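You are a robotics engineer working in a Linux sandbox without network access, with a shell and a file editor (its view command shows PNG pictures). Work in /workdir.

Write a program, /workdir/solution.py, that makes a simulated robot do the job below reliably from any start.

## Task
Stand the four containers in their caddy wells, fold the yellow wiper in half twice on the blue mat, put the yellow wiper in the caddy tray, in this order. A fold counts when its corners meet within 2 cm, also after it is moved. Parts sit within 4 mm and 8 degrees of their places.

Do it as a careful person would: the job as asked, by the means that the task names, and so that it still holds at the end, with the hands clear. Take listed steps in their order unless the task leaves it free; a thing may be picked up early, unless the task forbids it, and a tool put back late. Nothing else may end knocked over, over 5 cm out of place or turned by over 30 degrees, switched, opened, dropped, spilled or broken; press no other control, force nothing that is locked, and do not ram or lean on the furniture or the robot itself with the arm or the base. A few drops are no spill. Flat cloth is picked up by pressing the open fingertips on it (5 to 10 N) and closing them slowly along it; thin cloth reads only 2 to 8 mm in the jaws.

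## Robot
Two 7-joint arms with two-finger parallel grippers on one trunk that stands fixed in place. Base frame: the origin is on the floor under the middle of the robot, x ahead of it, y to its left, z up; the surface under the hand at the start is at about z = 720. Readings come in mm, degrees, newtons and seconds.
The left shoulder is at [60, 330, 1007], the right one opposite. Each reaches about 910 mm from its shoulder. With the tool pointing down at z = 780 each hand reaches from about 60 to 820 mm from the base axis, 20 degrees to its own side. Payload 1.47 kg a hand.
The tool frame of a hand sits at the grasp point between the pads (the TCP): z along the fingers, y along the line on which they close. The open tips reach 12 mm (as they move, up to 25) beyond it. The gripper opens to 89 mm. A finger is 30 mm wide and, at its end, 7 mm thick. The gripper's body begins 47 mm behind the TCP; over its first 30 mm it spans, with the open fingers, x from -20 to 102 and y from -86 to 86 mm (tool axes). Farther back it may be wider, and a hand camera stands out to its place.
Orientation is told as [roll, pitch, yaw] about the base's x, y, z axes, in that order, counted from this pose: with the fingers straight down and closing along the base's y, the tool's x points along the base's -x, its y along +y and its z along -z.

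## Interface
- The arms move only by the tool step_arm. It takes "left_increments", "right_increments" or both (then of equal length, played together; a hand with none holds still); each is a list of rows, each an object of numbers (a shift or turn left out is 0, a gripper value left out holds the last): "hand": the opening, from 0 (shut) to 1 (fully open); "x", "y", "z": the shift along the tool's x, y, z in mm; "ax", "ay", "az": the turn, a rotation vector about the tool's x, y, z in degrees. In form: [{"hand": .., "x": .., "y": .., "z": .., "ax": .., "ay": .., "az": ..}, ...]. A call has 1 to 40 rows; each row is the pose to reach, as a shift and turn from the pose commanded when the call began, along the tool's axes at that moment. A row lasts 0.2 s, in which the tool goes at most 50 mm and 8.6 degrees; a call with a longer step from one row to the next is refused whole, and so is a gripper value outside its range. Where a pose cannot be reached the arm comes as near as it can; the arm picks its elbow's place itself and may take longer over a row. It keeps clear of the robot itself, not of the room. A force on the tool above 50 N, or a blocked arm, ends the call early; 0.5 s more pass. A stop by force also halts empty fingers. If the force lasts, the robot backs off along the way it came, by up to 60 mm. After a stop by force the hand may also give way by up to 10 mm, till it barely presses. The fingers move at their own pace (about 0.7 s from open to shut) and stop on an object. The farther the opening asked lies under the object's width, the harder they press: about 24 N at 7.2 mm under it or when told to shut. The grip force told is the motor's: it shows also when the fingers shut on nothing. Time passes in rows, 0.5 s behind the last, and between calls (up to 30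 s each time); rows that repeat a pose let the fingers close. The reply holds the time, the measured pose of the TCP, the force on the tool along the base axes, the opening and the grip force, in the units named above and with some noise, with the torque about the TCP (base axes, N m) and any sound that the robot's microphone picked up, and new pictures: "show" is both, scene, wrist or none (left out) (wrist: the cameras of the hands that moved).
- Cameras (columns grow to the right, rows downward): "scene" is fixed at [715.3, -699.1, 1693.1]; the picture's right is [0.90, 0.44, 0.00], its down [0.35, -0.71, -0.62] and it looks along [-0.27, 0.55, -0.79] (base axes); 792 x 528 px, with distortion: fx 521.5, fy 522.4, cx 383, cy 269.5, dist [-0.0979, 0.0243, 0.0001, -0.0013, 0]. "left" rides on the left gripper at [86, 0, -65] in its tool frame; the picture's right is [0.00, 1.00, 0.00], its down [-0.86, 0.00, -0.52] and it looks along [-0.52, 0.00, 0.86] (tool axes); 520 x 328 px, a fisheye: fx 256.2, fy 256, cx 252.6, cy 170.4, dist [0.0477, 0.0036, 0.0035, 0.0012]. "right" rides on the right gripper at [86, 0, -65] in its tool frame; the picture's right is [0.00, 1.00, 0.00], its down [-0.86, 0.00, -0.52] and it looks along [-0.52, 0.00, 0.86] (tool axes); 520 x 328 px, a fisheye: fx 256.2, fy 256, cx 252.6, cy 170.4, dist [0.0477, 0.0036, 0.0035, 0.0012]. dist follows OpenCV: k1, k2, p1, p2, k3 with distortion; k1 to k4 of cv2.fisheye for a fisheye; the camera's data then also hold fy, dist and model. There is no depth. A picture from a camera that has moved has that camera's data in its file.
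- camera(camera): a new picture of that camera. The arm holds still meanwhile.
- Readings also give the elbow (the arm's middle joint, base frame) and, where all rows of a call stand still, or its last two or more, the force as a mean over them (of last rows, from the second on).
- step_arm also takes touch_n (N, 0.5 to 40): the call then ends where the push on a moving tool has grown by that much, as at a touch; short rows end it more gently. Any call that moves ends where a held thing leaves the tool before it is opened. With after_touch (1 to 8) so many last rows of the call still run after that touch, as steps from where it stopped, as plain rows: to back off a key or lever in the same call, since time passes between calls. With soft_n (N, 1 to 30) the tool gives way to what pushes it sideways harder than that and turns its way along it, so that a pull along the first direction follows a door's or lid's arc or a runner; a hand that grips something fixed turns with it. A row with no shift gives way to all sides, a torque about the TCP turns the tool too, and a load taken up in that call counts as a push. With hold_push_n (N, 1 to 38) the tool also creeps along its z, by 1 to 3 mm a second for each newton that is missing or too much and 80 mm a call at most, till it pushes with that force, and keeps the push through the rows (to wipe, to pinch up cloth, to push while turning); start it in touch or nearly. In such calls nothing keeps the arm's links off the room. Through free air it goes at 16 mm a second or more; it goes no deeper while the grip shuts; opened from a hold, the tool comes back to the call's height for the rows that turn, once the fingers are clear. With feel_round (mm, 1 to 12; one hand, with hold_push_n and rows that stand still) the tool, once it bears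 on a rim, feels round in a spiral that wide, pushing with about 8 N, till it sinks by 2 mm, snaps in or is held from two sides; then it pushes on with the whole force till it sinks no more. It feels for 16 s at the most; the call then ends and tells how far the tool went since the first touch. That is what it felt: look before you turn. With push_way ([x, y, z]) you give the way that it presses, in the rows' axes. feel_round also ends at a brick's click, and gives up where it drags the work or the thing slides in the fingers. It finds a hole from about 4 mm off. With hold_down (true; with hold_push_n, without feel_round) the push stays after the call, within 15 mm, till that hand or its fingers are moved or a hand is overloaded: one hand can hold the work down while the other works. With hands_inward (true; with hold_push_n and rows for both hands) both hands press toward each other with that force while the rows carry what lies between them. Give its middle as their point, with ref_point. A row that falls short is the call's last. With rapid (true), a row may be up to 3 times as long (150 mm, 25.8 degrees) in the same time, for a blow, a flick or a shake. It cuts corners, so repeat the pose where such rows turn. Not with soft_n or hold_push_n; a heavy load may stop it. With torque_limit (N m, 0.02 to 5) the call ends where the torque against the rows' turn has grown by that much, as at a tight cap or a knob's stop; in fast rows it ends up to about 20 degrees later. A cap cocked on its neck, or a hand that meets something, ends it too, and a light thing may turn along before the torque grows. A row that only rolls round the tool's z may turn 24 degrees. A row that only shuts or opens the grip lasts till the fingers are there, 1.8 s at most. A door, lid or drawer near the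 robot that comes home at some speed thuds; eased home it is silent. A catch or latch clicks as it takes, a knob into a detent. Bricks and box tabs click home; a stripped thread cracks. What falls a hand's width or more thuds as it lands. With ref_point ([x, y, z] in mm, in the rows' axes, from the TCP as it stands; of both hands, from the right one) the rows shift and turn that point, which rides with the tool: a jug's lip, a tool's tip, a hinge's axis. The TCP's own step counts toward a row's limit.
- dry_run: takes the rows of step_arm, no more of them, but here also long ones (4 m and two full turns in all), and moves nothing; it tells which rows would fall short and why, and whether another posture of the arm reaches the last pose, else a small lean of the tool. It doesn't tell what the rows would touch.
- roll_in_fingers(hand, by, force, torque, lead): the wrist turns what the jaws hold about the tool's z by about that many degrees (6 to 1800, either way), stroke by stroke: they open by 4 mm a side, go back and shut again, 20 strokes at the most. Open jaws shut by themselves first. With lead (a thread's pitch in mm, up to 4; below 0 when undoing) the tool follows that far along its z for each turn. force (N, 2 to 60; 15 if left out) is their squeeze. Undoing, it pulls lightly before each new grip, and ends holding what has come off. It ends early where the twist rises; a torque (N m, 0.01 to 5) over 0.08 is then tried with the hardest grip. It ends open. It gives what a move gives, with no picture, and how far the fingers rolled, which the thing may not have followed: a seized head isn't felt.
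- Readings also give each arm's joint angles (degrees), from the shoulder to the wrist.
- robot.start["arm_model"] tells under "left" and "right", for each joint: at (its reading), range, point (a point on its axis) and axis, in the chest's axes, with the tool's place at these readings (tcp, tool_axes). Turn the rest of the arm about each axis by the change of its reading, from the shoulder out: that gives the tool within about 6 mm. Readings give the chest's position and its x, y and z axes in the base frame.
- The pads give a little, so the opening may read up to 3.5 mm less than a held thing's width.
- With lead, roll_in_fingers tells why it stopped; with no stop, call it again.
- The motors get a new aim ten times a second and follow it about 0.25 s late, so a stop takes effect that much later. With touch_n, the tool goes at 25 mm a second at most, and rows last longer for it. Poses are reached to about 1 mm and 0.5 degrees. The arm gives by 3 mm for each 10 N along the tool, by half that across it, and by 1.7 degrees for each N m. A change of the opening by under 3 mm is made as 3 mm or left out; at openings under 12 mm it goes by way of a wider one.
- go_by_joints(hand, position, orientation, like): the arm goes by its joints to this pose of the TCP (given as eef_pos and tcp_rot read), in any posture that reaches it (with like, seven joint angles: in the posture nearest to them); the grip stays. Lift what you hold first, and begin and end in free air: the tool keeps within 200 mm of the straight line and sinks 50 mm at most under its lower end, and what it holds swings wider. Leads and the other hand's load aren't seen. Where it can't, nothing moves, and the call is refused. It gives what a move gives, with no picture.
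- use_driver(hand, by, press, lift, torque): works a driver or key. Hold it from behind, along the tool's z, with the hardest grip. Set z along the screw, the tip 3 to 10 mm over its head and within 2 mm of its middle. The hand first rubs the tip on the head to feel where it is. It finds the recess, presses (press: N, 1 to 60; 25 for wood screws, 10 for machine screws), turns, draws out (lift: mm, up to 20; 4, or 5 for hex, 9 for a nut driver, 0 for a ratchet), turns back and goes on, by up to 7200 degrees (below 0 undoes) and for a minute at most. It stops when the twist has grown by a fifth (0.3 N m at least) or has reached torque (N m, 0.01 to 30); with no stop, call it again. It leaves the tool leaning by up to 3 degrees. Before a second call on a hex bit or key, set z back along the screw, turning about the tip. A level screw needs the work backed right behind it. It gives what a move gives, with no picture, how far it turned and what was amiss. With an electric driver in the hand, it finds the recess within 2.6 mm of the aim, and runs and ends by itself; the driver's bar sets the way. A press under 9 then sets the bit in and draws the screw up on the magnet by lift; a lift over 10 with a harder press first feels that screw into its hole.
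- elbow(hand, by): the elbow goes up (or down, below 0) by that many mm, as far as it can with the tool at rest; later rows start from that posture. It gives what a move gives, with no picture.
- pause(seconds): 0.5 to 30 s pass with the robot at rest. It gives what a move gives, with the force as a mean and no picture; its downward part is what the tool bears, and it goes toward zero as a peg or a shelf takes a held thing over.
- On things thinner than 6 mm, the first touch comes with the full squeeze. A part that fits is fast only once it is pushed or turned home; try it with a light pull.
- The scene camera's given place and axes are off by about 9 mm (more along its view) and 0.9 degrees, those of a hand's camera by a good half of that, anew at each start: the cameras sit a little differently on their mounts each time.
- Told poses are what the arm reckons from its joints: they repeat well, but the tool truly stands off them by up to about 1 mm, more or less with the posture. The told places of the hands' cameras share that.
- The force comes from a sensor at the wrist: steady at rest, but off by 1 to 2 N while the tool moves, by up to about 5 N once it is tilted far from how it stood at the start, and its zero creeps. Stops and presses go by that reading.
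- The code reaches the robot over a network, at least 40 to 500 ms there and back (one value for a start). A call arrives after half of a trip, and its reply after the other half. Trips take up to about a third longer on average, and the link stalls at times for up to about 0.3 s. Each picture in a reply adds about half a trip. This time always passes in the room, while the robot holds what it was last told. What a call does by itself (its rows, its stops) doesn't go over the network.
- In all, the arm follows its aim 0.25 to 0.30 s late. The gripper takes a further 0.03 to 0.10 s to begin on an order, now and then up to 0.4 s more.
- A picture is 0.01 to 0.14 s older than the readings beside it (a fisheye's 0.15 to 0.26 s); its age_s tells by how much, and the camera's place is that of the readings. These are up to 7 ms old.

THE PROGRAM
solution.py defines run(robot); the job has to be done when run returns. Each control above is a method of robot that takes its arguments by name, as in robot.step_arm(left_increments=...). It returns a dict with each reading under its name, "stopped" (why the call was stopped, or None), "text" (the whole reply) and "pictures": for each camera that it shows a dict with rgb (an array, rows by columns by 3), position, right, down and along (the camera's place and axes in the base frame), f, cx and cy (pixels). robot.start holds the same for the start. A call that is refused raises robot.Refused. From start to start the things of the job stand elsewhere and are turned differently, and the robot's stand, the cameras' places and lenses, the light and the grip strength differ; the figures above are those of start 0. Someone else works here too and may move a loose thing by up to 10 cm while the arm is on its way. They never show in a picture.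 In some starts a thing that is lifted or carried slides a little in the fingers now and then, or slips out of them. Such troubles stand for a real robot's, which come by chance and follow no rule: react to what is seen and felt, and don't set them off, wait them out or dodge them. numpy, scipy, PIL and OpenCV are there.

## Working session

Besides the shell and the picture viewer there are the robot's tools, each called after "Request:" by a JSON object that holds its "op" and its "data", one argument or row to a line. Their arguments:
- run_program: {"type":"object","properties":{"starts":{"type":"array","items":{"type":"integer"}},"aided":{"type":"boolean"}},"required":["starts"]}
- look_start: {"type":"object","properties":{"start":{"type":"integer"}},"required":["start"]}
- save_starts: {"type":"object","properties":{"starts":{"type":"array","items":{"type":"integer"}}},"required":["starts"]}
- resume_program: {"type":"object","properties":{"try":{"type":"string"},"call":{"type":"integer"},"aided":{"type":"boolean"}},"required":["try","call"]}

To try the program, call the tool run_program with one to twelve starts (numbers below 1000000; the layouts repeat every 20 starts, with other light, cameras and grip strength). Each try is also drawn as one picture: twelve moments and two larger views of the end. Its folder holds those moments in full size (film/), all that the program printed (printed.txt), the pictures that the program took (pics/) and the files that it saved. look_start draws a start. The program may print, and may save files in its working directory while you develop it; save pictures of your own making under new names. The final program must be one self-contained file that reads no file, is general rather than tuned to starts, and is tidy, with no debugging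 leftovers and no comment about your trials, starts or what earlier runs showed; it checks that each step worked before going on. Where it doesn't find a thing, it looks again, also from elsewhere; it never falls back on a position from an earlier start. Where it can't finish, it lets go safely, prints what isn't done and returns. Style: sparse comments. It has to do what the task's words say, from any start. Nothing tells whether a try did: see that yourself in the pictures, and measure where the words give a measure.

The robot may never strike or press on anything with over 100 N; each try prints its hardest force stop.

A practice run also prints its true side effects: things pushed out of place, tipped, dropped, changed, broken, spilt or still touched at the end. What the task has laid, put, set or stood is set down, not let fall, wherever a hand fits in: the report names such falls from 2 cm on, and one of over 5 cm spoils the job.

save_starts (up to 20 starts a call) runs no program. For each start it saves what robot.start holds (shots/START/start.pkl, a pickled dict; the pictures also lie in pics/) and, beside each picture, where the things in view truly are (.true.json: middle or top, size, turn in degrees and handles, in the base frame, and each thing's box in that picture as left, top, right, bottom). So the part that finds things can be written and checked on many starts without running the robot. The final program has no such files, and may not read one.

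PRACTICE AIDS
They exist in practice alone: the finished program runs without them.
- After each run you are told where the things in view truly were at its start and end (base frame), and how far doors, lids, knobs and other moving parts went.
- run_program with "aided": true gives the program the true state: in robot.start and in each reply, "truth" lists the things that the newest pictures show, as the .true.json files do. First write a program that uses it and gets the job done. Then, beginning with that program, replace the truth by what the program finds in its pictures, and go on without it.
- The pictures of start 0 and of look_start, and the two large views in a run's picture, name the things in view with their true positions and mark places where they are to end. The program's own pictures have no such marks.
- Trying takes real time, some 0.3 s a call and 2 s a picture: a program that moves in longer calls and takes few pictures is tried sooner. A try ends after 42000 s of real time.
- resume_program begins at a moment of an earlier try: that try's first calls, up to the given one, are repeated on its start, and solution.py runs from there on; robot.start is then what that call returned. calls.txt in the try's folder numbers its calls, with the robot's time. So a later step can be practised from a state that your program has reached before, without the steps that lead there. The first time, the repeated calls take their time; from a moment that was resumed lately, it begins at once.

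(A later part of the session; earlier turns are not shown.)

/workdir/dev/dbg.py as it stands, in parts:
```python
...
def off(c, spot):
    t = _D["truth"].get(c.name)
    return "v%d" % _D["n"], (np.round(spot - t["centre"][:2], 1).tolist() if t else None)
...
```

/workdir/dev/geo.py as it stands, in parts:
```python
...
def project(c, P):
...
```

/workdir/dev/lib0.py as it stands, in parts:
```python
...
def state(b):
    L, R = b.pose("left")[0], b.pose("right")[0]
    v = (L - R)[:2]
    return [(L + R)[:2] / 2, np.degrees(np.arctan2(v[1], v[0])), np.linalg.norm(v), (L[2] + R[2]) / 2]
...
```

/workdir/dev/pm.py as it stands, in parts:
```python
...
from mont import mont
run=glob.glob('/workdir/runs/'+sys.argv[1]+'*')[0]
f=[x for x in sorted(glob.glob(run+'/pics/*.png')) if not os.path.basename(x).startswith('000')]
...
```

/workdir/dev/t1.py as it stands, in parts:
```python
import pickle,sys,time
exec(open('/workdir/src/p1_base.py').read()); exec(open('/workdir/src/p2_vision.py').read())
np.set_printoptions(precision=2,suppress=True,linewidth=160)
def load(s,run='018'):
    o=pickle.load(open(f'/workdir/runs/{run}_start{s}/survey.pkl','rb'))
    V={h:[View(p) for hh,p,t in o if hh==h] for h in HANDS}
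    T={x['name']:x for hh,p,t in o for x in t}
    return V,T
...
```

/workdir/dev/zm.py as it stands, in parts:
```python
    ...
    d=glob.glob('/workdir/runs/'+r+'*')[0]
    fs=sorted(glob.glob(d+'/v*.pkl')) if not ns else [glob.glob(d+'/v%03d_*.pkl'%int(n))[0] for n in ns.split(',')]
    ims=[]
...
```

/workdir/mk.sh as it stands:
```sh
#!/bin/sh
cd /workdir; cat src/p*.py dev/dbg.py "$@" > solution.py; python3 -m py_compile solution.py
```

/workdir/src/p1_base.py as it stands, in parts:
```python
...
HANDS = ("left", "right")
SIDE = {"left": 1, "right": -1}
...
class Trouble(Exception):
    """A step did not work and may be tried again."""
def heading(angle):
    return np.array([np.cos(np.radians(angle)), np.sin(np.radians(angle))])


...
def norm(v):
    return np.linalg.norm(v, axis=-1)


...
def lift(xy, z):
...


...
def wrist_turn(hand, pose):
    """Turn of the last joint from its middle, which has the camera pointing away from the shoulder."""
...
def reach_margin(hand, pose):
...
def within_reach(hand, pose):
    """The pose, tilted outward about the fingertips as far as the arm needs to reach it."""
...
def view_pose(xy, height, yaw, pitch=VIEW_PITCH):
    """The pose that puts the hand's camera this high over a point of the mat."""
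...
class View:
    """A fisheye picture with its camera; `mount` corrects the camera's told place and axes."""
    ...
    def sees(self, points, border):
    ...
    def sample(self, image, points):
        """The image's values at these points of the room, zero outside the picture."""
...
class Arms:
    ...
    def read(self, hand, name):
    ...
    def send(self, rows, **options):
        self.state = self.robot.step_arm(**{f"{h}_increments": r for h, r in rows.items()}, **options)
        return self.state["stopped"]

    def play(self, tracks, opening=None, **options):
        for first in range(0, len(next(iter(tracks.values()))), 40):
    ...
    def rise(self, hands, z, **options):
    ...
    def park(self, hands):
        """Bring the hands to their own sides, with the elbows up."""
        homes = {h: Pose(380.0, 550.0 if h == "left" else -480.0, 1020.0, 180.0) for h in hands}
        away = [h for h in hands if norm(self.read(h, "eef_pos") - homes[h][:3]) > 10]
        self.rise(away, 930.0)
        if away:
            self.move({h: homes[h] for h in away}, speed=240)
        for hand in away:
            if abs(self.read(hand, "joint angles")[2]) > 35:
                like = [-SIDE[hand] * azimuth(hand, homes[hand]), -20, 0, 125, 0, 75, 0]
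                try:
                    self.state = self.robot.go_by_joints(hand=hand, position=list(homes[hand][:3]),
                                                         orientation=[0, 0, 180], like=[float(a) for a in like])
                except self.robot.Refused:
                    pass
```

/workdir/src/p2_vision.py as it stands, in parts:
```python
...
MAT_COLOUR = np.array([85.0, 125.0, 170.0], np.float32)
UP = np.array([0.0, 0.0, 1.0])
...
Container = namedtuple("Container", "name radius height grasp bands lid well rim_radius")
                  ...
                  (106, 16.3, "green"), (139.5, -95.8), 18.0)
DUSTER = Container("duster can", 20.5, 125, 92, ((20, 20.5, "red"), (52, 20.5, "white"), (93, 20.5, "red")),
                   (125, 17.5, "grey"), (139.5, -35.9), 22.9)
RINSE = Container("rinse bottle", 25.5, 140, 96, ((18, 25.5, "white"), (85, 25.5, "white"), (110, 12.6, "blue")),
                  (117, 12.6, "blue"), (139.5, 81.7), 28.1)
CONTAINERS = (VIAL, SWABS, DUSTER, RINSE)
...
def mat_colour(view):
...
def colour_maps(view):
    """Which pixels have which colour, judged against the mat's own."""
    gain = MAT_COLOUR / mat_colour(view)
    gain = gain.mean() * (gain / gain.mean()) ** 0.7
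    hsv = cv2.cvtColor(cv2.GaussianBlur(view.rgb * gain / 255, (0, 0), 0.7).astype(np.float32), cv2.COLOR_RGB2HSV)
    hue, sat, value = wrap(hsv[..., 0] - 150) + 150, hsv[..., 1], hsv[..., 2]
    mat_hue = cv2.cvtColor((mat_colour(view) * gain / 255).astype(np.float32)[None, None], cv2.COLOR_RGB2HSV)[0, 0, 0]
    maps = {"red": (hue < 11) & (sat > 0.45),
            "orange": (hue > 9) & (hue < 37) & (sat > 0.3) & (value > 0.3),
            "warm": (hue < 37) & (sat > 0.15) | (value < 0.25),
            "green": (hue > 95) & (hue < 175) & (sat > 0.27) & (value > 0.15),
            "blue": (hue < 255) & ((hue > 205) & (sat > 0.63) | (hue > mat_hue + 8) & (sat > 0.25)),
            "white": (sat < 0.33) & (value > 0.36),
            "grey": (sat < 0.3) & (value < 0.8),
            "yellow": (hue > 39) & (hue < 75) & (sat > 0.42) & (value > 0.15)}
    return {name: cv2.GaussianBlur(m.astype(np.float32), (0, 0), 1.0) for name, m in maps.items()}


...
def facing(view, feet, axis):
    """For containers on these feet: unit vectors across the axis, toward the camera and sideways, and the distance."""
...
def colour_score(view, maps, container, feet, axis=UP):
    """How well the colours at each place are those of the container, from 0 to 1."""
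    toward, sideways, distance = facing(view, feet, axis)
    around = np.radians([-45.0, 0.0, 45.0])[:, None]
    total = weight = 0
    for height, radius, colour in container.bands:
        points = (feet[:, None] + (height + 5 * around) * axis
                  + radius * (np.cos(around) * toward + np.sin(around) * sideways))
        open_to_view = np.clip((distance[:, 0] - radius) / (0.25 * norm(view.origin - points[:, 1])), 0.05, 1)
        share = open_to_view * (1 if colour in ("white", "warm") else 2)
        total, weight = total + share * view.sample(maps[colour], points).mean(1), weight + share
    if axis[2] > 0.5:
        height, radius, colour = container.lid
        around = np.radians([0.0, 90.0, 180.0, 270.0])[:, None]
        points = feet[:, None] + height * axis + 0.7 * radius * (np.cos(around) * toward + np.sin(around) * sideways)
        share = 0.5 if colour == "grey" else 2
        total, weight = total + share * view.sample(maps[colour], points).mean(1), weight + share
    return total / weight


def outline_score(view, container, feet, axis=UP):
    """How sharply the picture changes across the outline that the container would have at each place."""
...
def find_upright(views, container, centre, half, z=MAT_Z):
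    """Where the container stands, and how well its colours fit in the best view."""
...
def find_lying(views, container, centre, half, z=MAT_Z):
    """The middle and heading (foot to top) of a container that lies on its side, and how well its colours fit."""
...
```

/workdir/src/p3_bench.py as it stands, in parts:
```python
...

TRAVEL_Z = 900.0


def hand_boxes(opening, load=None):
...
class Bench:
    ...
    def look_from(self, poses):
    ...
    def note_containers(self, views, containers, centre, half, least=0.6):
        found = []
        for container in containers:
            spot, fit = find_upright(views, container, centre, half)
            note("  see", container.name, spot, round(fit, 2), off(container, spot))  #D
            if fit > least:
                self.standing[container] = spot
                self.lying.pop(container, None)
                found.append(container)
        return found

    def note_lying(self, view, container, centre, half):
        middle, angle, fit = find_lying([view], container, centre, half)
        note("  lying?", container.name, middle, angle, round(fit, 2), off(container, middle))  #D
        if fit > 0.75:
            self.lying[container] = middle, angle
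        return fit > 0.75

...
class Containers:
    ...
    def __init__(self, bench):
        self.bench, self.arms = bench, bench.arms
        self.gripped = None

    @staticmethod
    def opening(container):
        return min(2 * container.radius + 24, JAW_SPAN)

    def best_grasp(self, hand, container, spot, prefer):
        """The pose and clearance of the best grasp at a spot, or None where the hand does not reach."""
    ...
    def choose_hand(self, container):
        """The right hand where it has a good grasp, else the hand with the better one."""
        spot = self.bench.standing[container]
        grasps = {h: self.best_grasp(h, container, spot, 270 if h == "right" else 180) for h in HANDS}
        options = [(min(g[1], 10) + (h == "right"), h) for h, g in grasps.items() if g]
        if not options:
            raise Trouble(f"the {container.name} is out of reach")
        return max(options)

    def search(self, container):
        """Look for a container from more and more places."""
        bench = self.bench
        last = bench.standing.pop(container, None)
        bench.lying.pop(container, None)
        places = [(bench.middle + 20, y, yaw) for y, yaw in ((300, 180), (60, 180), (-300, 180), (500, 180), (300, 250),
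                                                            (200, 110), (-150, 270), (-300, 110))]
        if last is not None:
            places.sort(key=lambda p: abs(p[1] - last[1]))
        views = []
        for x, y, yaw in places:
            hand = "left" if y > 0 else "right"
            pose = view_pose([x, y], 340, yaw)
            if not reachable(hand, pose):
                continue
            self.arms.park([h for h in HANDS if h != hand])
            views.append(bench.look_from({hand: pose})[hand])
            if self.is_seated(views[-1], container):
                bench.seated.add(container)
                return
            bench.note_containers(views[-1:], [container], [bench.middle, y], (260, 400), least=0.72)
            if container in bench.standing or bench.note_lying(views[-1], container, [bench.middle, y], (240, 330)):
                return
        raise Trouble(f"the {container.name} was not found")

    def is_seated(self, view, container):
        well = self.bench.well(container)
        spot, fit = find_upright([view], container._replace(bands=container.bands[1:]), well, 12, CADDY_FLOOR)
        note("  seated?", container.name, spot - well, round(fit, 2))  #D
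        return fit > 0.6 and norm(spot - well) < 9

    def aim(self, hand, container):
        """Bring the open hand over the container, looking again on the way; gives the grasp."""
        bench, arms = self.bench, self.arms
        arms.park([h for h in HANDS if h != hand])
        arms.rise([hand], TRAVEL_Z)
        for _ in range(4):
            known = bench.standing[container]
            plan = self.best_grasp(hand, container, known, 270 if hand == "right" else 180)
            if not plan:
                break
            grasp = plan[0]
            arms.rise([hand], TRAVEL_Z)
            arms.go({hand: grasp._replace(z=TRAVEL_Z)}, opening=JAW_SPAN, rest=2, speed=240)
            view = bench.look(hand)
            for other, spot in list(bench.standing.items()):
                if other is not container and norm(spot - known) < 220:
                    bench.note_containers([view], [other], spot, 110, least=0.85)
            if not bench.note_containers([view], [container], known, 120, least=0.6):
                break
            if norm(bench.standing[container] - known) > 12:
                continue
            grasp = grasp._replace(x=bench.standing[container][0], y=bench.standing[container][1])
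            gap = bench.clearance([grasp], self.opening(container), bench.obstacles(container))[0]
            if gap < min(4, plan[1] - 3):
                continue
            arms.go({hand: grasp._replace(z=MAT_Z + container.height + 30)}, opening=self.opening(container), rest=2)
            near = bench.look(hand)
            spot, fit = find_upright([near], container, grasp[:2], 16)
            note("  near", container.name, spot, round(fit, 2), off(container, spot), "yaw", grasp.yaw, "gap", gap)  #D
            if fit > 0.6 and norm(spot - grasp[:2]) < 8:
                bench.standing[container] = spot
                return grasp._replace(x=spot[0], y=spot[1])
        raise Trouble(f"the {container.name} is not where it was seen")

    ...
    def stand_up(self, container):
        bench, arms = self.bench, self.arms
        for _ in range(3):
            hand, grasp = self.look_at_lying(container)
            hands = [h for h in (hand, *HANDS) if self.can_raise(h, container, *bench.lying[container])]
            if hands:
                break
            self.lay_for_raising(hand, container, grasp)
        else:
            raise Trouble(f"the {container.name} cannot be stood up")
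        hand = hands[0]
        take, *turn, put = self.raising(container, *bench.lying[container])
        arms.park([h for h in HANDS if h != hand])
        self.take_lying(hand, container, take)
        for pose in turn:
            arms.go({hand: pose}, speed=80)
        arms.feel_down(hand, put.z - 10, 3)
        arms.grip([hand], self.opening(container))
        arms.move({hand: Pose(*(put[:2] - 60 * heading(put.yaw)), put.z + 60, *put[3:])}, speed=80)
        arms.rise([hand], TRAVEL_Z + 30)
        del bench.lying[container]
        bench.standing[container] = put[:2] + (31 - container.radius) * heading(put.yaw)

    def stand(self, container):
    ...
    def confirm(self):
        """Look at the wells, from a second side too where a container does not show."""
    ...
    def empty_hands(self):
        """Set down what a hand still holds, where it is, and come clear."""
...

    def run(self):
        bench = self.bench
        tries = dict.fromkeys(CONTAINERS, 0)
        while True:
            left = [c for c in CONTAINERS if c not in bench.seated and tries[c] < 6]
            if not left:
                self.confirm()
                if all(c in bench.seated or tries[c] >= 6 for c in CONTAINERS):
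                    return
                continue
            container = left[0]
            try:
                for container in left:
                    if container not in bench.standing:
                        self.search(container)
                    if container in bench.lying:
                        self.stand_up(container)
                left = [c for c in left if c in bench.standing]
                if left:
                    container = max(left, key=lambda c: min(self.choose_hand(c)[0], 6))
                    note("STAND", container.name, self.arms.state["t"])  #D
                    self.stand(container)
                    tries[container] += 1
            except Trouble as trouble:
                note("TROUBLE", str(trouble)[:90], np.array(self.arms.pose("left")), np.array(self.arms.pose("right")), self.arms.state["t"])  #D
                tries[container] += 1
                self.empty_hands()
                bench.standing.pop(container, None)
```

View /workdir/dev/m.png

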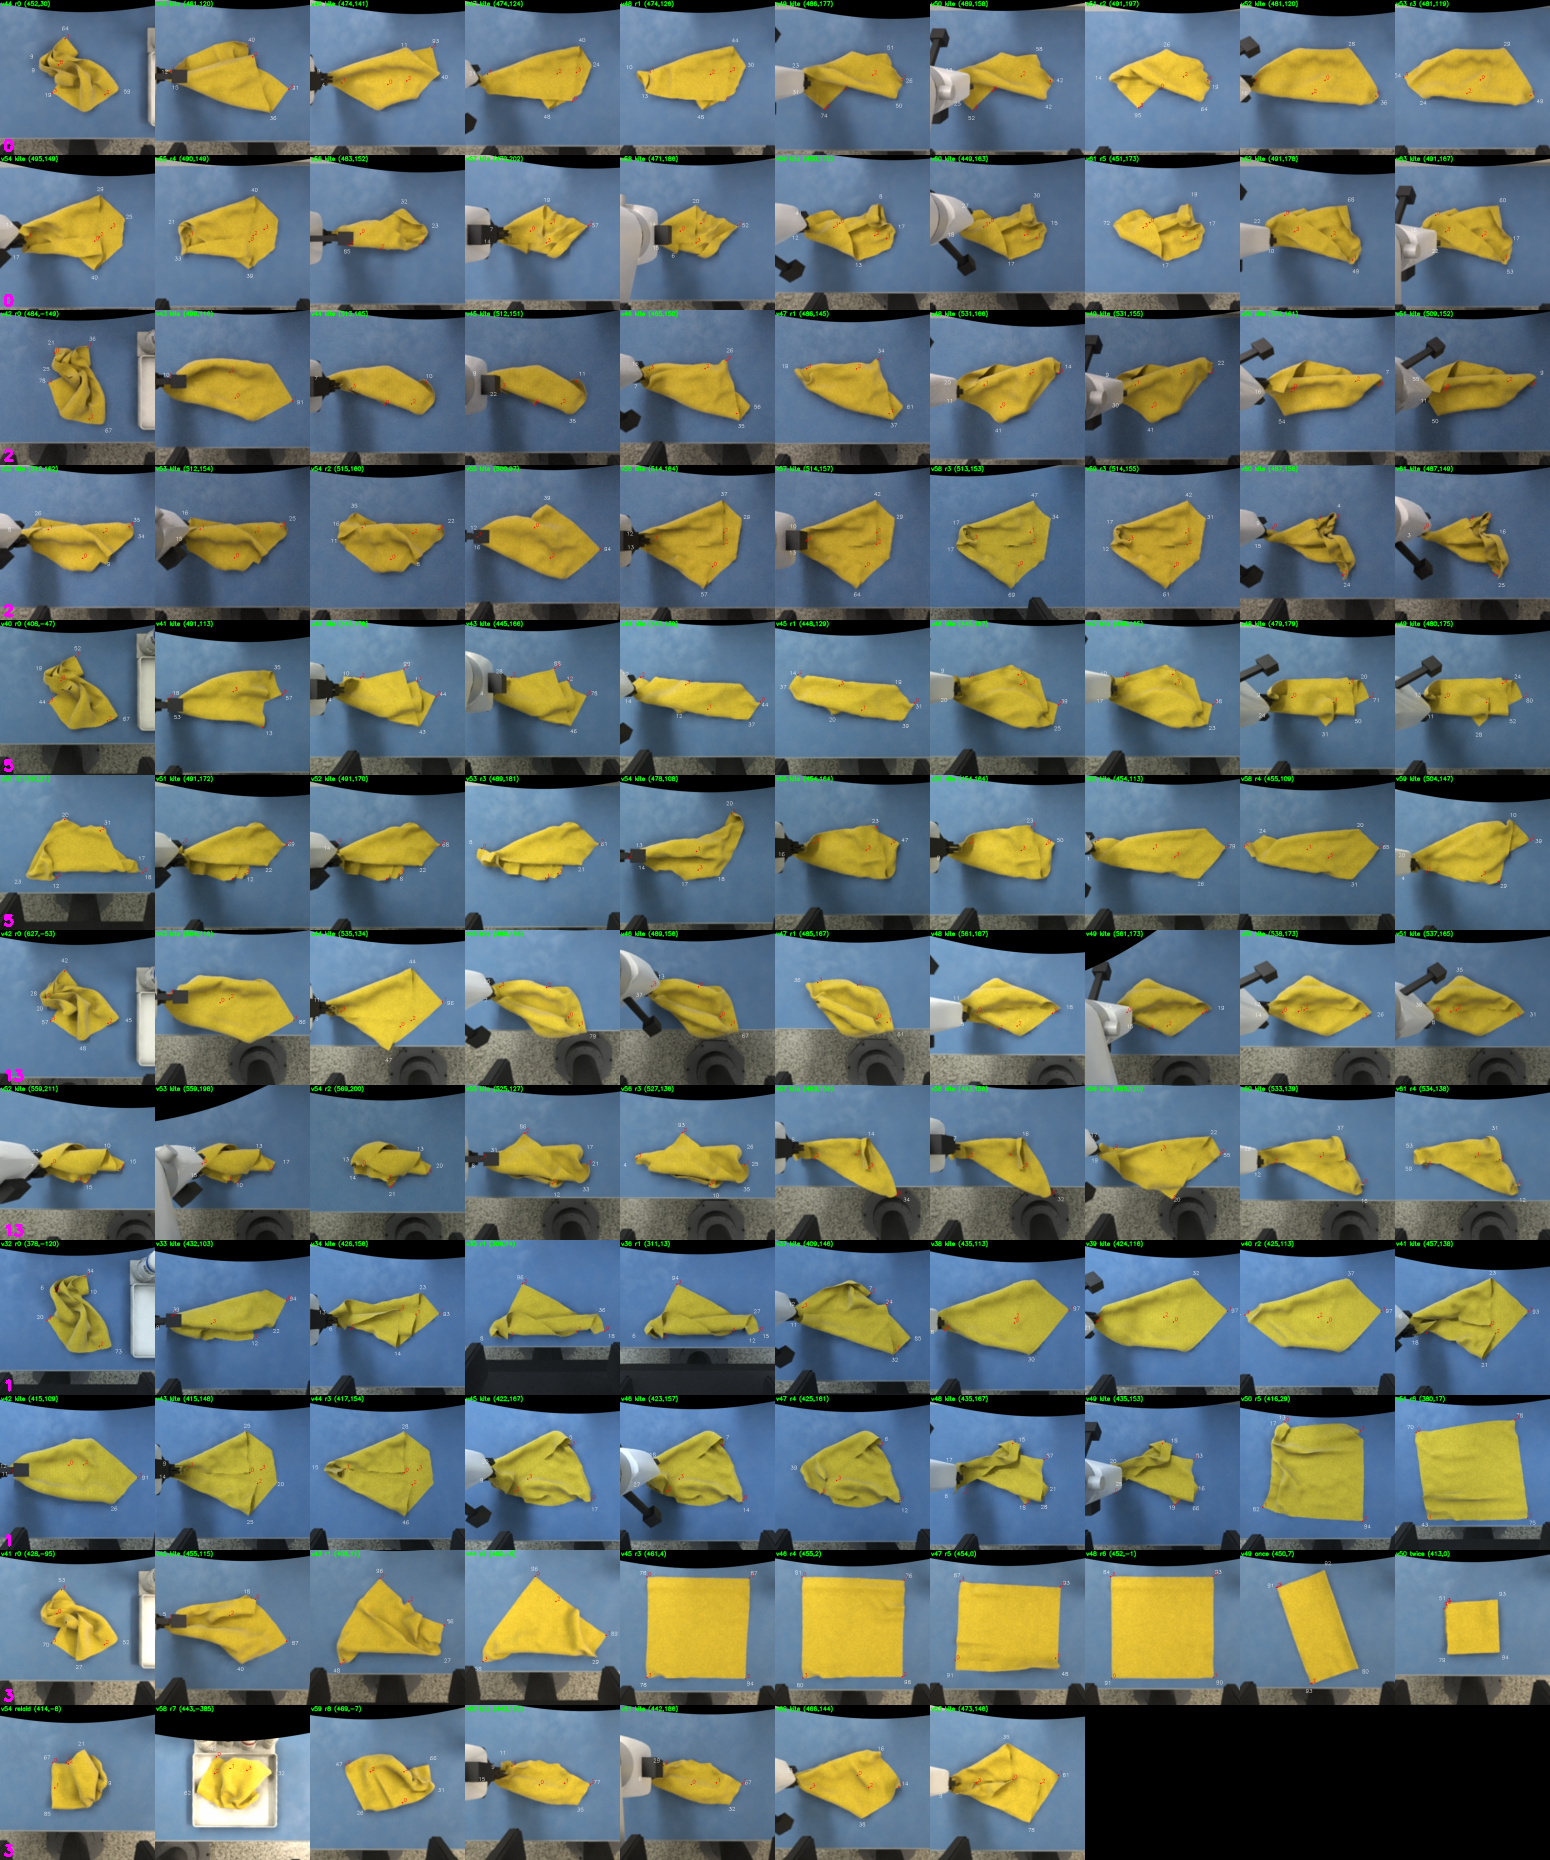

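```bash
cd /workdir; for s in 0 1 5 9 13; do ls -l --time-style=+%H:%M runs/044_start$s/v001* runs/044_start$s/bench.pkl runs/044_start$s/log.txt | awk '{printf "%s ", $6}'; echo; done; sed -n '1,16p' runs/044_start7/log.txt | cut -c1-170; echo ...; grep -n -B7 -A3 "swab canister slipped" runs/044_start7/log.txt | cut -c1-170; echo ...; grep -n -B6 -A12 "held thing left" runs/044_start7/log.txt | cut -c1-170; echo; echo == 8; grep -m1 -B12 TROUBLE runs/044_start8/log.txt | cut -c1-150
```

```text
15:38 16:26 15:33 
15:37 16:20 15:33 
15:39 16:30 15:34 
15:39 16:16 15:34 
15:38 16:30 15:34 
survey {'left': array([-2.8,  4.5,  2.1, -0.5, -0.4, -0.3]), 'right': array([-1.8, -0.2, -2.1, -0.4, -0.2,  0.9])} 479.69 [ 420.5 -338.7   -0. ]
  see lens fluid vial [570.5 150. ] 0.91 ('v6', [0.5, 1.0])
  see swab canister [373.  426.3] 0.94 ('v6', [1.0, 0.3])
  see duster can [385.7 157.7] 0.93 ('v6', [0.7, 1.7])
  see rinse bottle [606.9 231.5] 0.93 ('v6', [-0.1, 0.5])
STAND lens fluid vial 20.80
  see duster can [384.7 155.7] 1.00 ('v7', [-0.3, -0.3])
  see rinse bottle [606.4 230.6] 0.84 ('v7', [-0.6, -0.4])
  see lens fluid vial [570.5 148.7] 0.49 ('v7', [0.5, -0.3])
TROUBLE the lens fluid vial is not where it was seen [570.  149.6 899.4  89.9  -0.2   0.2] [ 380.2 -480.  1020.7  180.     0.     0. ] 31.90
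  seated? lens fluid vial [-16. -16.] 0.00
  see lens fluid vial [570.6 149.8] 0.93 ('v8', [0.6, 0.8])
STAND lens fluid vial 37.10
  see duster can [385.2 155.6] 1.00 ('v9', [0.2, -0.4])
  see rinse bottle [606.3 229.8] 0.83 ('v9', [-0.7, -1.2])
  see lens fluid vial [570.1 148.4] 0.49 ('v9', [0.1, -0.6])
...
52-  set True 0.50 [-0.2  0.2  1.3]
53-  see duster can [383.9 160.7] 0.97 ('v22', [-1.1, 4.7])
54-  see swab canister [342.6 287.3] 0.97 ('v22', [-1.4, 1.3])
55-  near swab canister [342.7 287.6] 0.98 ('v23', [-1.3, 1.6]) yaw 270.00 gap 77.19
56-  grip right 32.00 21.7 [ 0.2 -0.2 -0.1]
57-  route [[342.0, 288.0, 970.0, 270.0, 0.0, 0.0], [451.0, -73.0, 970.0, 270.0, 0.0, 0.0], [560.0, -435.0, 970.0, 270.0, 0.0, 0.0]]
58-  sag 25
59:TROUBLE the swab canister slipped [ 380.1  550.3 1019.8  180.1    0.     0. ] [342.4 288.1 970.1 270.2  -0.1   0.1] 115.50
60-  seated? swab canister [-16. -16.] 0.00
61-  see swab canister [345.5 284.8] 0.95 ('v26', [1.5, -0.2])
62-STAND swab canister 133.20
...
79-STAND rinse bottle 195.30
80-  see rinse bottle [608.3 230.7] 0.97 ('v37', [1.3, -0.3])
81-  near rinse bottle [607.1 230.4] 1.00 ('v38', [0.1, -0.6]) yaw 180.00 gap 29.62
82-  grip left 48.80 17.0 [ 0.6 -0.2  0.1]
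83-  route [[607.0, 231.0, 834.0, 180.0, 0.0, 0.0], [581.0, 183.0, 834.0, 180.0, 0.0, 0.0], [555.0, 135.0, 834.0, 180.0, 0.0, 0.0]]
84-  sag 0
85:TROUBLE a move ended early (stopped in row 2 (left hand): the held thing left the tool; the comman [581.4 182.2 835.3 179.7   0.2   0.1] [ 380.4 -480.8 1019.8  180.2  
86-  seated? rinse bottle [-16. -16.] 0.00
87-  see rinse bottle [583.2 185.4] 0.97 ('v41', [-0.8, 0.4])
88-STAND rinse bottle 218.40
89-  see rinse bottle [583.7 184.1] 1.00 ('v42', [-0.3, -0.9])
90-  near rinse bottle [584.9 184.5] 0.98 ('v43', [0.9, -0.5]) yaw 180.00 gap 54.19
91-TROUBLE the hand met something over the rinse bottle [585.8 184.6 825.4 179.8   0.1  -0.2] [ 380.3 -480.8 1019.8  180.2    0.1   -0.4] 226.70
92-  seated? rinse bottle [-16. -16.] 0.00
93-  see rinse bottle [583.9 185.1] 0.98 ('v44', [0.9, 0.1])
94-STAND rinse bottle 232.10
95-  see rinse bottle [583.6 184.5] 0.99 ('v45', [0.6, -0.5])
96-  near rinse bottle [585.  184.8] 0.98 ('v46', [2.0, -0.2]) yaw 180.00 gap 54.27
97-TROUBLE the hand met something over the rinse bottle [586.1 184.3 825.  180.1   0.    0.3] [ 380.3 -480.8 1019.8  180.2    0.1   -0.4] 240.40

== 8
  route [[385.0, 392.0, 834.0, 180.0, 0.0, 0.0], [377.0, 331.0, 834.0, 180.0, 0.0, 0.0], [370.0, 270.0, 834.0, 180.0, 0.0, 0.0]]
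  sag 0
  set True 0.10 [-0.1  0.4 -0.8]
  see rinse bottle [371.5 269.7] 0.99 ('v29', [0.5, -2.3])
  near rinse bottle [371.5 269.7] 0.99 ('v30', [0.5, -2.3]) yaw 270.00 gap 100.00
  grip right 48.80 21.2 [0.2 0.4 0.1]
  route [[371.0, 270.0, 878.0, 270.0, 0.0, 0.0], [440.0, 30.0, 878.0, 270.0, 0.0, 0.0], [509.0, -209.0, 878.0, 270.0, 0.0, 0.0]]
  sag 0
  caddy [-0.7  0.2  0. ] 0.37
  down True [ 0.  -0.2 -0.1  0.1  0.3 -0.2] [ 0.1  0.  -2. ]
STAND duster can 195.10
  see duster can [613.4 355.7] 0.49 ('v34', [0.4, 1.7])
TROUBLE the duster can is not where it was seen [613.2 352.8 899.7 319.9  -0.1   0.2] [ 379.8 -478.7 1020.7  180.     0.     0.2] 204.50
```

```bash
cd /workdir; awk '/CLOTH/{exit} {print}' runs/044_start9/log.txt | cut -c1-150 | grep -v "caddy\|seated?" | sed -n '6,20p;52,100p'
```

```text
STAND lens fluid vial 18.10
  see duster can [405.3 233.6] 0.93 ('v7', [-0.7, 1.6])
  see rinse bottle [327.9 242.9] 0.99 ('v7', [-0.1, -0.1])
  see lens fluid vial [314.3 407.7] 0.89 ('v7', [0.3, -1.3])
  near lens fluid vial [314.6 407.6] 0.92 ('v8', [0.6, -1.4]) yaw 180.00 gap 74.51
  grip left 22.90 27.9 [ 0.1  0.5 -0.2]
  route [[314.0, 408.0, 961.0, 180.0, 0.0, 0.0], [314.0, 271.0, 961.0, 165.0, 0.0, 0.0], [314.0, 135.0, 961.0, 150.0, 0.0, 0.0]]
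  sag 16
TROUBLE the lens fluid vial slipped [314.1 407.7 961.5 179.8   0.    0. ] [ 380.9 -480.4 1019.7  180.2    0.     0.2] 38.90
  see lens fluid vial [314.5 406.6] 0.63 ('v11', [0.5, -1.4])
  lying? lens fluid vial [232.5 429. ] -5.00 0.87 ('v11', [-81.5, 21.0])
TROUBLE the lens fluid vial cannot be taken where it lies [439.3 300.  970.  180.1  18.9   0.1] [ 380.9 -480.4 1019.8  180.2    0.     0.2] 51.10
  see lens fluid vial [314.6 406.5] 0.63 ('v12', [0.6, -1.5])
  lying? lens fluid vial [231.5 430. ] -5.00 0.86 ('v12', [-82.5, 22.0])
TROUBLE the lens fluid vial cannot be taken where it lies [439.4 299.8 970.1 180.1  18.9   0.1] [ 381.  -480.3 1019.7  180.2    0.     0.2] 54.30
  sag 0
TROUBLE a move ended early (stopped in row 8 (right hand): the held thing left the tool; the comma [ 380.3  550.  1020.1  180.    -0.1   -0.1] [ 542.9
  see duster can [576.5 106.3] 0.43 ('v29', [-31.5, -11.7])
  lying? duster can [604.5 119. ] -2.00 0.87 ('v29', [-3.5, 1.0])
  lying? duster can [597.5 118. ] 176.00 1.00 ('v30', [-10.5, 0.0])
  lying? duster can [605.5 117. ] -2.00 1.00 ('v31', [-2.5, -1.0])
  lying? duster can [597.5 118. ] 177.00 1.00 ('v32', [-10.5, 0.0])
TROUBLE the duster can cannot be taken where it lies [604.8 117.  899.8 178.2  -0.3   0.2] [ 380.4 -479.5 1020.7  180.     0.1    0. ] 148.80
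  see duster can [576.7 105.7] 0.44 ('v33', [-31.3, -12.3])
  lying? duster can [604.5 119. ] -3.00 0.86 ('v33', [-3.5, 1.0])
  lying? duster can [597.5 118. ] 177.00 1.00 ('v34', [-10.5, 0.0])
  lying? duster can [604.5 117. ] -2.00 1.00 ('v35', [-3.5, -1.0])
  lying? duster can [597.5 117. ] 178.00 1.00 ('v36', [-10.5, -1.0])
TROUBLE the duster can cannot be taken where it lies [604.2 117.1 899.8 178.2   0.4  -0.2] [ 380.4 -479.6 1020.7  180.     0.1    0. ] 158.60
  see duster can [576.8 105.9] 0.45 ('v37', [-31.2, -12.1])
  lying? duster can [594.5 120. ] 178.00 0.91 ('v37', [-13.5, 2.0])
  lying? duster can [598.5 118. ] 176.00 1.00 ('v38', [-9.5, 0.0])
  lying? duster can [606.5 114. ] 270.00 0.99 ('v39', [-1.5, 3.0])
  lying? duster can [608.5 124. ] 91.00 1.00 ('v40', [0.5, 13.0])
  lying? duster can [606.5 114. ] 270.00 0.98 ('v41', [-1.5, 3.0])
TROUBLE the duster can cannot be taken where it lies [608.6 123.7 899.8  91.   -0.1  -0.2] [ 380.5 -479.6 1020.6  180.     0.1    0. ] 199.20
  see duster can [603.5 118.3] 0.50 ('v42', [-4.5, 7.3])
  lying? duster can [607.5 122. ] 91.00 0.98 ('v42', [-0.5, 11.0])
  lying? duster can [606.5 113. ] 270.00 0.95 ('v43', [-1.5, 2.0])
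  lying? duster can [608.5 123. ] 90.00 1.00 ('v44', [0.5, 12.0])
  lying? duster can [606.5 113. ] 270.00 0.97 ('v45', [-1.5, 2.0])
TROUBLE the duster can cannot be taken where it lies [609.  122.6 900.1  90.   -0.3   0. ] [ 380.5 -479.6 1020.6  180.     0.1    0. ] 220.00
  see duster can [603.  120.3] 0.47 ('v46', [-5.0, 9.3])
  lying? duster can [607.5 123. ] 91.00 0.99 ('v46', [-0.5, 12.0])
  lying? duster can [606.5 121. ] 90.00 0.99 ('v47', [-1.5, 10.0])
STAND duster can 249.80
TROUBLE a move ended early (out of reach) [604.3  79.9 926.  100.  -39.9  -0.1] [ 380.4 -479.6 1020.6  180.     0.1    0. ] 251.00
STAND rinse bottle 252.60
  see rinse bottle [328.  242.9] 0.99 ('v48', [-0.0, -0.1])
  near rinse bottle [327.8 243.5] 0.99 ('v49', [-0.2, 0.5]) yaw 270.00 gap 100.00
  grip right 48.80 26.5 [ 0.5 -0.6  0. ]
  route [[328.0, 244.0, 878.0, 270.0, 0.0, 0.0], [444.0, 17.0, 878.0, 270.0, 0.0, 0.0], [560.0, -209.0, 878.0, 270.0, 0.0, 0.0]]
  sag 0
  down True [-0.6 -0.1  0.7  0.1 -0.4  0. ] [ 0.4 -0.4 -1.7]
```

```bash
cd /workdir; cat > dev/vm.py <<'E'
import sys,glob,pickle,cv2,numpy as np
# vm.py run:n,n run:n ...
ims=[]
for a in sys.argv[1:]:
    r,ns=a.split(':')
    run=sorted(glob.glob('/workdir/runs/'+r+('' if 'start' in r else '_*')))[0]
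    for n in ns.split(','):
        f=glob.glob(run+'/v%03d_*.pkl'%int(n))[0]
        im=cv2.resize(pickle.load(open(f,'rb'))[0]['rgb'][...,::-1],(390,246),interpolation=cv2.INTER_AREA)
        cv2.putText(im,r+' '+f.split('/')[-1][:-4],(3,14),0,.5,(0,0,255),1); ims.append(im)
c=min(4,len(ims))
while len(ims)%c: ims.append(ims[0]*0)
cv2.imwrite('/workdir/dev/m.png',np.vstack([np.hstack(ims[i:i+c]) for i in range(0,len(ims),c)]))
E
python3 dev/vm.py 044_start7:7,43 044_start8:34 044_start9:11,29,30,31,39
cat > dev/L.py <<'E'
import pickle,sys,time,glob
for f in sorted(glob.glob('/workdir/src/p*.py')): exec(open(f).read())
np.set_printoptions(precision=2,suppress=True,linewidth=170)
def note(*a): pass
def VF(f):
    p,m,t=pickle.load(open(f,'rb'))
    return View(p,m),{x['name']:x for x in (t or [])}
def V(run,n):
    return VF(glob.glob('/workdir/runs/%s/v%03d_*.pkl'%(run if 'start' in run else run+'_*',n))[0])
E
python3 - <<'E'
exec(open('/workdir/dev/L.py').read())
for r,n in (('044_start7',43),('044_start9',30)):
    v,t=V(r,n); print({k:x for k,x in t.items() if k in('rinse bottle','duster can','lens fluid vial')})
E
```

```text
{'rinse bottle': {'name': 'rinse bottle', 'centre': [584.0, 185.0, 790.0], 'size': [51.0, 51.0, 140.0], 'yaw': -4.0, 'tilt': 0, 'foot_top_z': [720.0, 860.0]}, 'duster can': {'name': 'duster can', 'centre': [560.0, -377.0, 786.0], 'size': [41.0, 41.0, 125.0], 'yaw': -163.0, 'tilt': 0, 'foot_top_z': [724.0, 849.0]}, 'lens fluid vial': {'name': 'lens fluid vial', 'centre': [570.0, 149.0, 764.0], 'size': [23.0, 23.0, 88.0], 'yaw': 13.0, 'tilt': 0, 'foot_top_z': [720.0, 808.0]}}
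{'rinse bottle': {'name': 'rinse bottle', 'centre': [328.0, 243.0, 790.0], 'size': [51.0, 51.0, 140.0], 'yaw': 29.0, 'tilt': 0, 'foot_top_z': [720.0, 860.0]}, 'duster can': {'name': 'duster can', 'centre': [608.0, 118.0, 741.0], 'size': [41.0, 41.0, 125.0], 'yaw': -92.0, 'tilt': 90, 'foot_top_z': [715.0, 766.0]}, 'lens fluid vial': {'name': 'lens fluid vial', 'centre': [314.0, 408.0, 764.0], 'size': [23.0, 23.0, 88.0], 'yaw': 162.0, 'tilt': 0, 'foot_top_z': [720.0, 808.0]}}
```

View /workdir/dev/m.png

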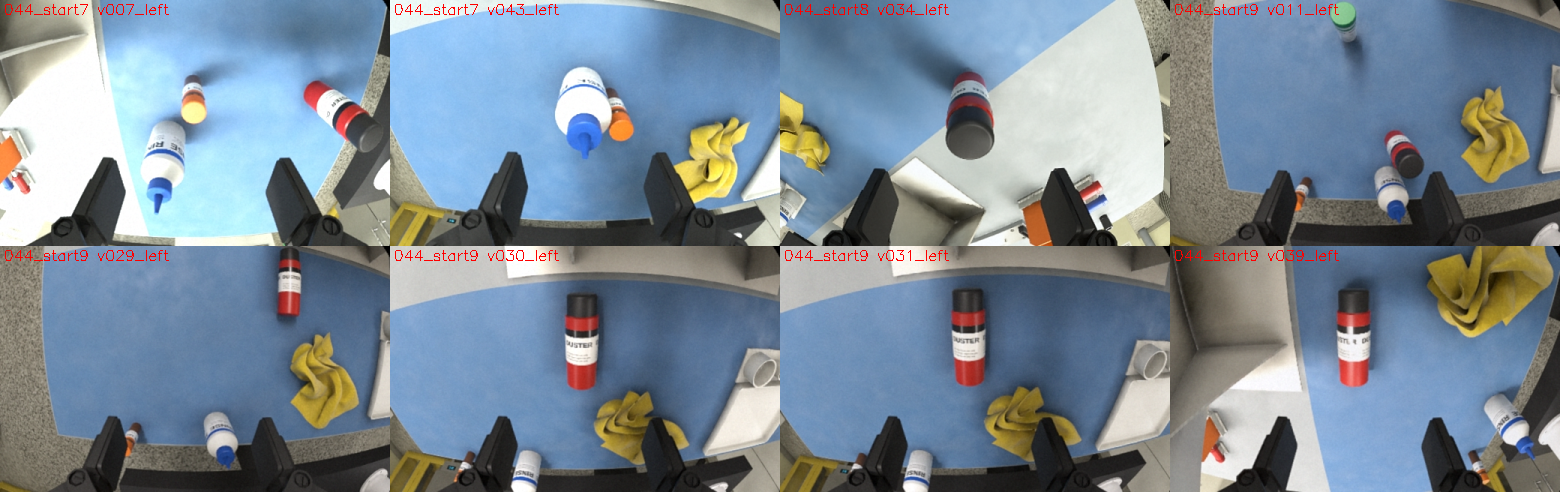

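```bash
cd /workdir; cat > dev/t5.py <<'E'
exec(open('/workdir/dev/L.py').read())
import collections
res=collections.defaultdict(list)
for f in sorted(glob.glob('/workdir/runs/0[124][1248]_*/v0[0-4]*.pkl')):
    v,t=VF(f)
    if not t or not np.any(pickle.load(open(f,'rb'))[1]): continue
    maps=None
    for c in CONTAINERS:
        x=t.get(c.name)
        if not x or x['tilt']>2 or abs(x['foot_top_z'][0]-720)>1.5: continue
        foot=lift([x['centre'][:2]],720)
        top=foot+[0,0,c.height]
        uv=v.project(top)[0]
        if abs(uv[0]-253)>45 or uv[1]>290 or not v.sees(foot,8)[0]: continue
        if maps is None:
            maps=colour_maps(v)
            gain=MAT_COLOUR/mat_colour(v); gain=gain.mean()*(gain/gain.mean())**0.7
            hsv=cv2.cvtColor((v.rgb*gain/255).astype(np.float32),cv2.COLOR_RGB2HSV)
        toward,_,_=facing(v,foot,UP)
        pts=[foot[0]+[0,0,h]+r*toward[0,0] for h,r,_ in c.bands]+[foot[0]+[0,0,c.lid[0]]+0.7*c.lid[1]*toward[0,0]]
        res[c.name].append((colour_score(v,maps,c,foot)[0],f[14:-4],v.sample(hsv,np.array(pts)),v.sample(v.rgb,np.array(pts)),outline_score(v,c,foot)[0]))
for k,r in res.items():
    r.sort(key=lambda a:a[0]); print(k,len(r),np.percentile([a[0] for a in r],[2,5,10,50]),'outline',np.percentile([a[4] for a in r],[0,2,10,50]))
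    seen=set()
    for a in r:
        d=a[1].split('/')[0]
        if d in seen or a[0]>0.72: continue
        seen.add(d); print('  ',round(a[0],2),a[1],[(int(h),int(s*100),int(x*100)) for h,s,x in a[2]],a[3][-1].astype(int))
        if len(seen)>5: break
E
python3 dev/t5.py
```

```text
lens fluid vial 94 [0.45 0.47 0.56 0.87] outline [0.42 0.45 0.49 0.6 ]
   0.38 044_start5/v013_right [(18, 30, 26), (200, 11, 80), (23, 73, 53), (14, 15, 42)] [137 114 102]
   0.43 044_start11/v009_right [(350, 17, 23), (206, 14, 62), (22, 70, 45), (12, 31, 29)] [103  70  62]
   0.46 044_start1/v013_right [(332, 13, 20), (205, 18, 61), (21, 68, 42), (15, 31, 35)] [125  94  84]
   0.47 044_start8/v013_right [(38, 18, 22), (201, 16, 75), (22, 70, 49), (18, 47, 42)] [146  90  65]
   0.47 044_start7/v015_left [(234, 18, 27), (205, 20, 72), (19, 59, 53), (67, 30, 67)] [254 248 162]
   0.63 044_start6/v009_right [(12, 25, 25), (173, 6, 73), (22, 73, 54), (25, 84, 34)] [125  61  18]
swab canister 90 [0.78 0.81 0.89 0.98] outline [0.37 0.41 0.48 0.63]
duster can 68 [0.42 0.44 0.5  0.79] outline [0.35 0.41 0.56 0.68]
   0.32 044_start7/v025_right [(225, 7, 76), (200, 13, 77), (216, 19, 39), (137, 98, 5)] [ 0 17  5]
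   0.42 044_start8/v043_left [(326, 39, 28), (209, 25, 66), (344, 55, 34), (177, 6, 22)] [68 68 63]
   0.64 022_start14/v017_right [(342, 53, 44), (205, 15, 77), (352, 64, 49), (196, 9, 23)] [77 77 74]
   0.66 021_start19/v016_right [(335, 46, 34), (208, 20, 60), (346, 57, 39), (210, 8, 22)] [82 77 76]
   0.67 044_start3/v026_right [(342, 50, 36), (203, 16, 68), (350, 60, 42), (182, 5, 21)] [72 68 63]
   0.69 021_start1/v015_right [(335, 48, 38), (208, 23, 63), (345, 57, 40), (213, 15, 25)] [68 74 81]
rinse bottle 81 [0.85 0.87 0.89 0.99] outline [0.38 0.41 0.52 0.59]
```

```bash
cd /workdir; python3 - <<'E'
s=open('src/p2_vision.py').read()
s=s.replace('''DUSTER = Container("duster can", 20.5, 125, 92, ((20, 20.5, "red"), (52, 20.5, "white"), (93, 20.5, "red")),
                   (125''','''DUSTER = Container("duster can", 20.5, 125, 92,
                   ((20, 20.5, "red"), (52, 20.5, "white"), (93, 20.5, "red"), (116, 17.5, "dark")),
                   (125''')
s=s.replace('''"red": (hue < 11) & (sat > 0.45),
            "orange": (hue > 9) & (hue < 37) & (sat > 0.3) & (value > 0.3),''','''"red": (hue < 11) & (sat > 0.35),
            "orange": (hue > 9) & (hue < np.where(view.rgb[..., 0] > 250, 44, 37)) & (sat > 0.26) & (value > 0.25),''')
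s=s.replace('''            "grey": (sat < 0.3) & (value < 0.8),
''','''            "grey": (sat < 0.3) & (value < 0.8),
            "dark": (sat < 0.45) & (value < 0.42),
''')
s=s.replace('share = 0.5 if colour == "grey" else 2','share = 0.5 if colour == "grey" else 1.2')
s=s.replace('(1 if colour in ("white", "warm") else 2)','(1 if colour in ("white", "warm", "dark") else 2)')
open('src/p2_vision.py','w').write(s)

s=open('src/p3_bench.py').read()
s=s.replace('''        self.gripped = None

''','''        self.gripped = None
        self.tries = dict.fromkeys(CONTAINERS, 0)
        self.lost = {c for c in CONTAINERS if c not in bench.standing}

''',1)
i=s.index('    def search(self, container):'); j=s.index('    def is_seated(')
s=s[:i]+'''    def view_of(self, spot, yaw):
        """A view from beside a spot, by a hand that gets there."""
        options = [(h, view_pose(spot - 80 * heading(a), 330, a)) for a in (yaw, 180, 240, 120) for h in HANDS]
        hand, pose = max(options, key=lambda o: min(reach_margin(*o), 30, 150 - abs(wrist_turn(*o))) + 5 * (o[1].yaw == yaw)
                         + SIDE[o[0]] * spot[1] / 1000)
        self.arms.park([h for h in HANDS if h != hand])
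        return self.bench.look_from({hand: within_reach(hand, pose)})[hand]

    def search(self, container):
        """Look for a container from more and more places, and from nearer by at whatever resembles it."""
        bench = self.bench
        last = bench.standing.pop(container, bench.lying.pop(container, [(0, 300)])[0])
        places = itertools.product(sorted((300, 60, -300, 500, -150), key=lambda y: abs(y - last[1])), (180, 250, 110))
        for y, yaw in sorted(places, key=lambda place: (place[1] // 70 + 1 + self.tries[container] // 2) % 3):
            centre = np.array([bench.middle - 40, y])
            view = self.view_of(centre, yaw)
            if self.is_seated(view, container):
                bench.seated.add(container)
                return
            spot, fit = max(find_upright([view], container, [bench.middle + 30, y], (250, 400)),
                            find_lying([view], container, [bench.middle + 30, y], (240, 330))[::2], key=lambda f: f[1])
            if fit > 0.5:
                view = self.view_of(spot, 235 if yaw == 180 else 180)
                upright = find_upright([view], container, spot, 110)[1]
                if (bench.note_lying(view, container, spot, 110, max(0.75, upright + 0.1))
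                        or bench.note_containers([view], [container], spot, 110)):
                    return
        raise Trouble(f"the {container.name} was not found")

'''+s[j:]
s=s.replace('''    def note_lying(self, view, container, centre, half):''','''    def note_lying(self, view, container, centre, half, least=0.75):''').replace('''        if fit > 0.75:
            self.lying[container] = middle, angle
        return fit > 0.75''','''        if fit > least:
            self.lying[container] = middle, angle
        return fit > least''')
s=s.replace('''            plan = self.best_grasp(hand, container, known, 270 if hand == "right" else 180)
''','''            prefer = (270 if hand == "right" else 180) + (0, -60, 40, -110)[self.tries[container] % 4]
            plan = self.best_grasp(hand, container, known, prefer)
''')
s=s.replace('''            if not bench.note_containers([view], [container], known, 120, least=0.6):
                break
            if norm(bench.standing[container] - known) > 12:
                continue
            grasp = grasp._replace(x=bench.standing[container][0], y=bench.standing[container][1])
''','''            spot, fit = find_upright([view], container, known, 120)
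            note("  over", container.name, spot, round(fit, 2), off(container, spot))  #D
            if fit < (0.35 if norm(spot - known) < 8 else 0.6):
                break
            bench.standing[container] = spot
            if norm(spot - known) > 12:
                continue
            grasp = grasp._replace(x=spot[0], y=spot[1])
''')
s=s.replace("if fit > 0.6 and norm(spot - grasp[:2]) < 8:","if norm(spot - grasp[:2]) < (8 if fit > 0.6 else 4) and fit > 0.35:")
s=s.replace('''        arms.rise([hand], TRAVEL_Z + 30)
        del bench''','''        arms.park([hand])
        del bench''')
i=s.index('    def run(self):')
s=s[:i]+'''    def run(self):
        bench, tries = self.bench, self.tries
        while True:
            left = [c for c in CONTAINERS if c not in bench.seated and tries[c] < CONTAINER_TRIES]
            if not left:
                self.confirm()
                self.lost = {c for c in CONTAINERS if c not in bench.seated and tries[c] < CONTAINER_TRIES}
                if not self.lost:
                    return
                continue
            container = left[0]
            try:
                for container in left:
                    if container in self.lost:
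                        self.search(container)
                        self.lost.remove(container)
                    if container in bench.lying:
                        self.stand_up(container)
                left = [c for c in left if c in bench.standing]
                if left:
                    container = max(left, key=lambda c: min(self.choose_hand(c)[0], 6) - tries[c] // 3)
                    note("STAND", container.name, self.arms.state["t"])  #D
                    self.stand(container)
                    tries[container] += 1
            except Trouble as trouble:
                note("TROUBLE", str(trouble)[:90], np.array(self.arms.pose("left")), np.array(self.arms.pose("right")), self.arms.state["t"])  #D
                tries[container] += 1
                self.lost.add(container)
                self.empty_hands()
'''
s=s.replace("TRAVEL_Z = 900.0\n","TRAVEL_Z = 900.0\nCONTAINER_TRIES = 9\n")
s=s.replace('''        if not options:
            raise Trouble(f"the {container.name} is out of reach")
        return max(options)''','''        return max(options, default=(-100, "left"))''')
open('src/p3_bench.py','w').write(s)

s=open('src/p1_base.py').read()
s=s.replace('''            if abs(self.read(hand, "joint angles")[2]) > 35:''','''            if abs(self.read(hand, "joint angles")[2]) > 35 or norm(self.read(hand, "eef_pos") - homes[hand][:3]) > 10:''')
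s=s.replace('''        return self.state["stopped"]

    def play''','''        short(self)  #D
        return self.state["stopped"]

    def play''')
open('src/p1_base.py','w').write(s)
open('dev/dbg.py','a').write('''def short(arms):
    for l in arms.state["text"].split("\\n"):
        if "out of reach" in l or "left the tool" in l or "blocked" in l:
            note("  SHORT", l.replace("out of reach, approached as far as the arm can", "")[:150], [np.round(arms.pose(h)).astype(int).tolist() for h in HANDS], "t", arms.state["t"])
''')
E
grep -n "short = " src/*.py; python3 dev/t5.py | grep -v "^   "; python3 - <<'E'
exec(open('/workdir/dev/L.py').read())
for n in (29,30,31,39,40):
    v,t=V('044_start9',n); print(find_lying([v],DUSTER,[600,100],110), find_upright([v],DUSTER,[600,100],110))
E
```

```text
src/p1_base.py:207:        short = [h for h, goal in goals.items() if norm(self.read(h, "eef_pos") - goal[:3]) > 8]
src/p3_bench.py:367:            short = arms.pose("right").z - seat.z
lens fluid vial 94 [0.52 0.56 0.63 0.86] outline [0.42 0.45 0.49 0.6 ]
swab canister 90 [0.75 0.78 0.87 0.97] outline [0.37 0.41 0.48 0.63]
duster can 68 [0.55 0.65 0.72 0.86] outline [0.35 0.41 0.56 0.68]
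rinse bottle 81 [0.85 0.86 0.88 0.99] outline [0.38 0.41 0.52 0.59]
(array([605., 117.]), np.float64(-2.0), np.float64(0.9892823795477549)) (array([576.8 , 107.32]), np.float64(0.3767664661774269))
(array([605., 118.]), np.float64(-2.0), np.float64(0.9998457034428915)) (array([687.84, 106.71]), np.float64(0.5289539726218209))
(array([605., 117.]), np.float64(-2.0), np.float64(0.9999514818191528)) (array([687.34, 107.78]), np.float64(0.44258284382522106))
(array([607., 114.]), np.float64(270.0), np.float64(0.9983487129211426)) (array([702.58,  77.41]), np.float64(0.38461538461538464))
(array([609., 112.]), np.float64(270.0), np.float64(0.9998091359933218)) (array([608.2 , 146.45]), np.float64(0.49656547214412483))
```

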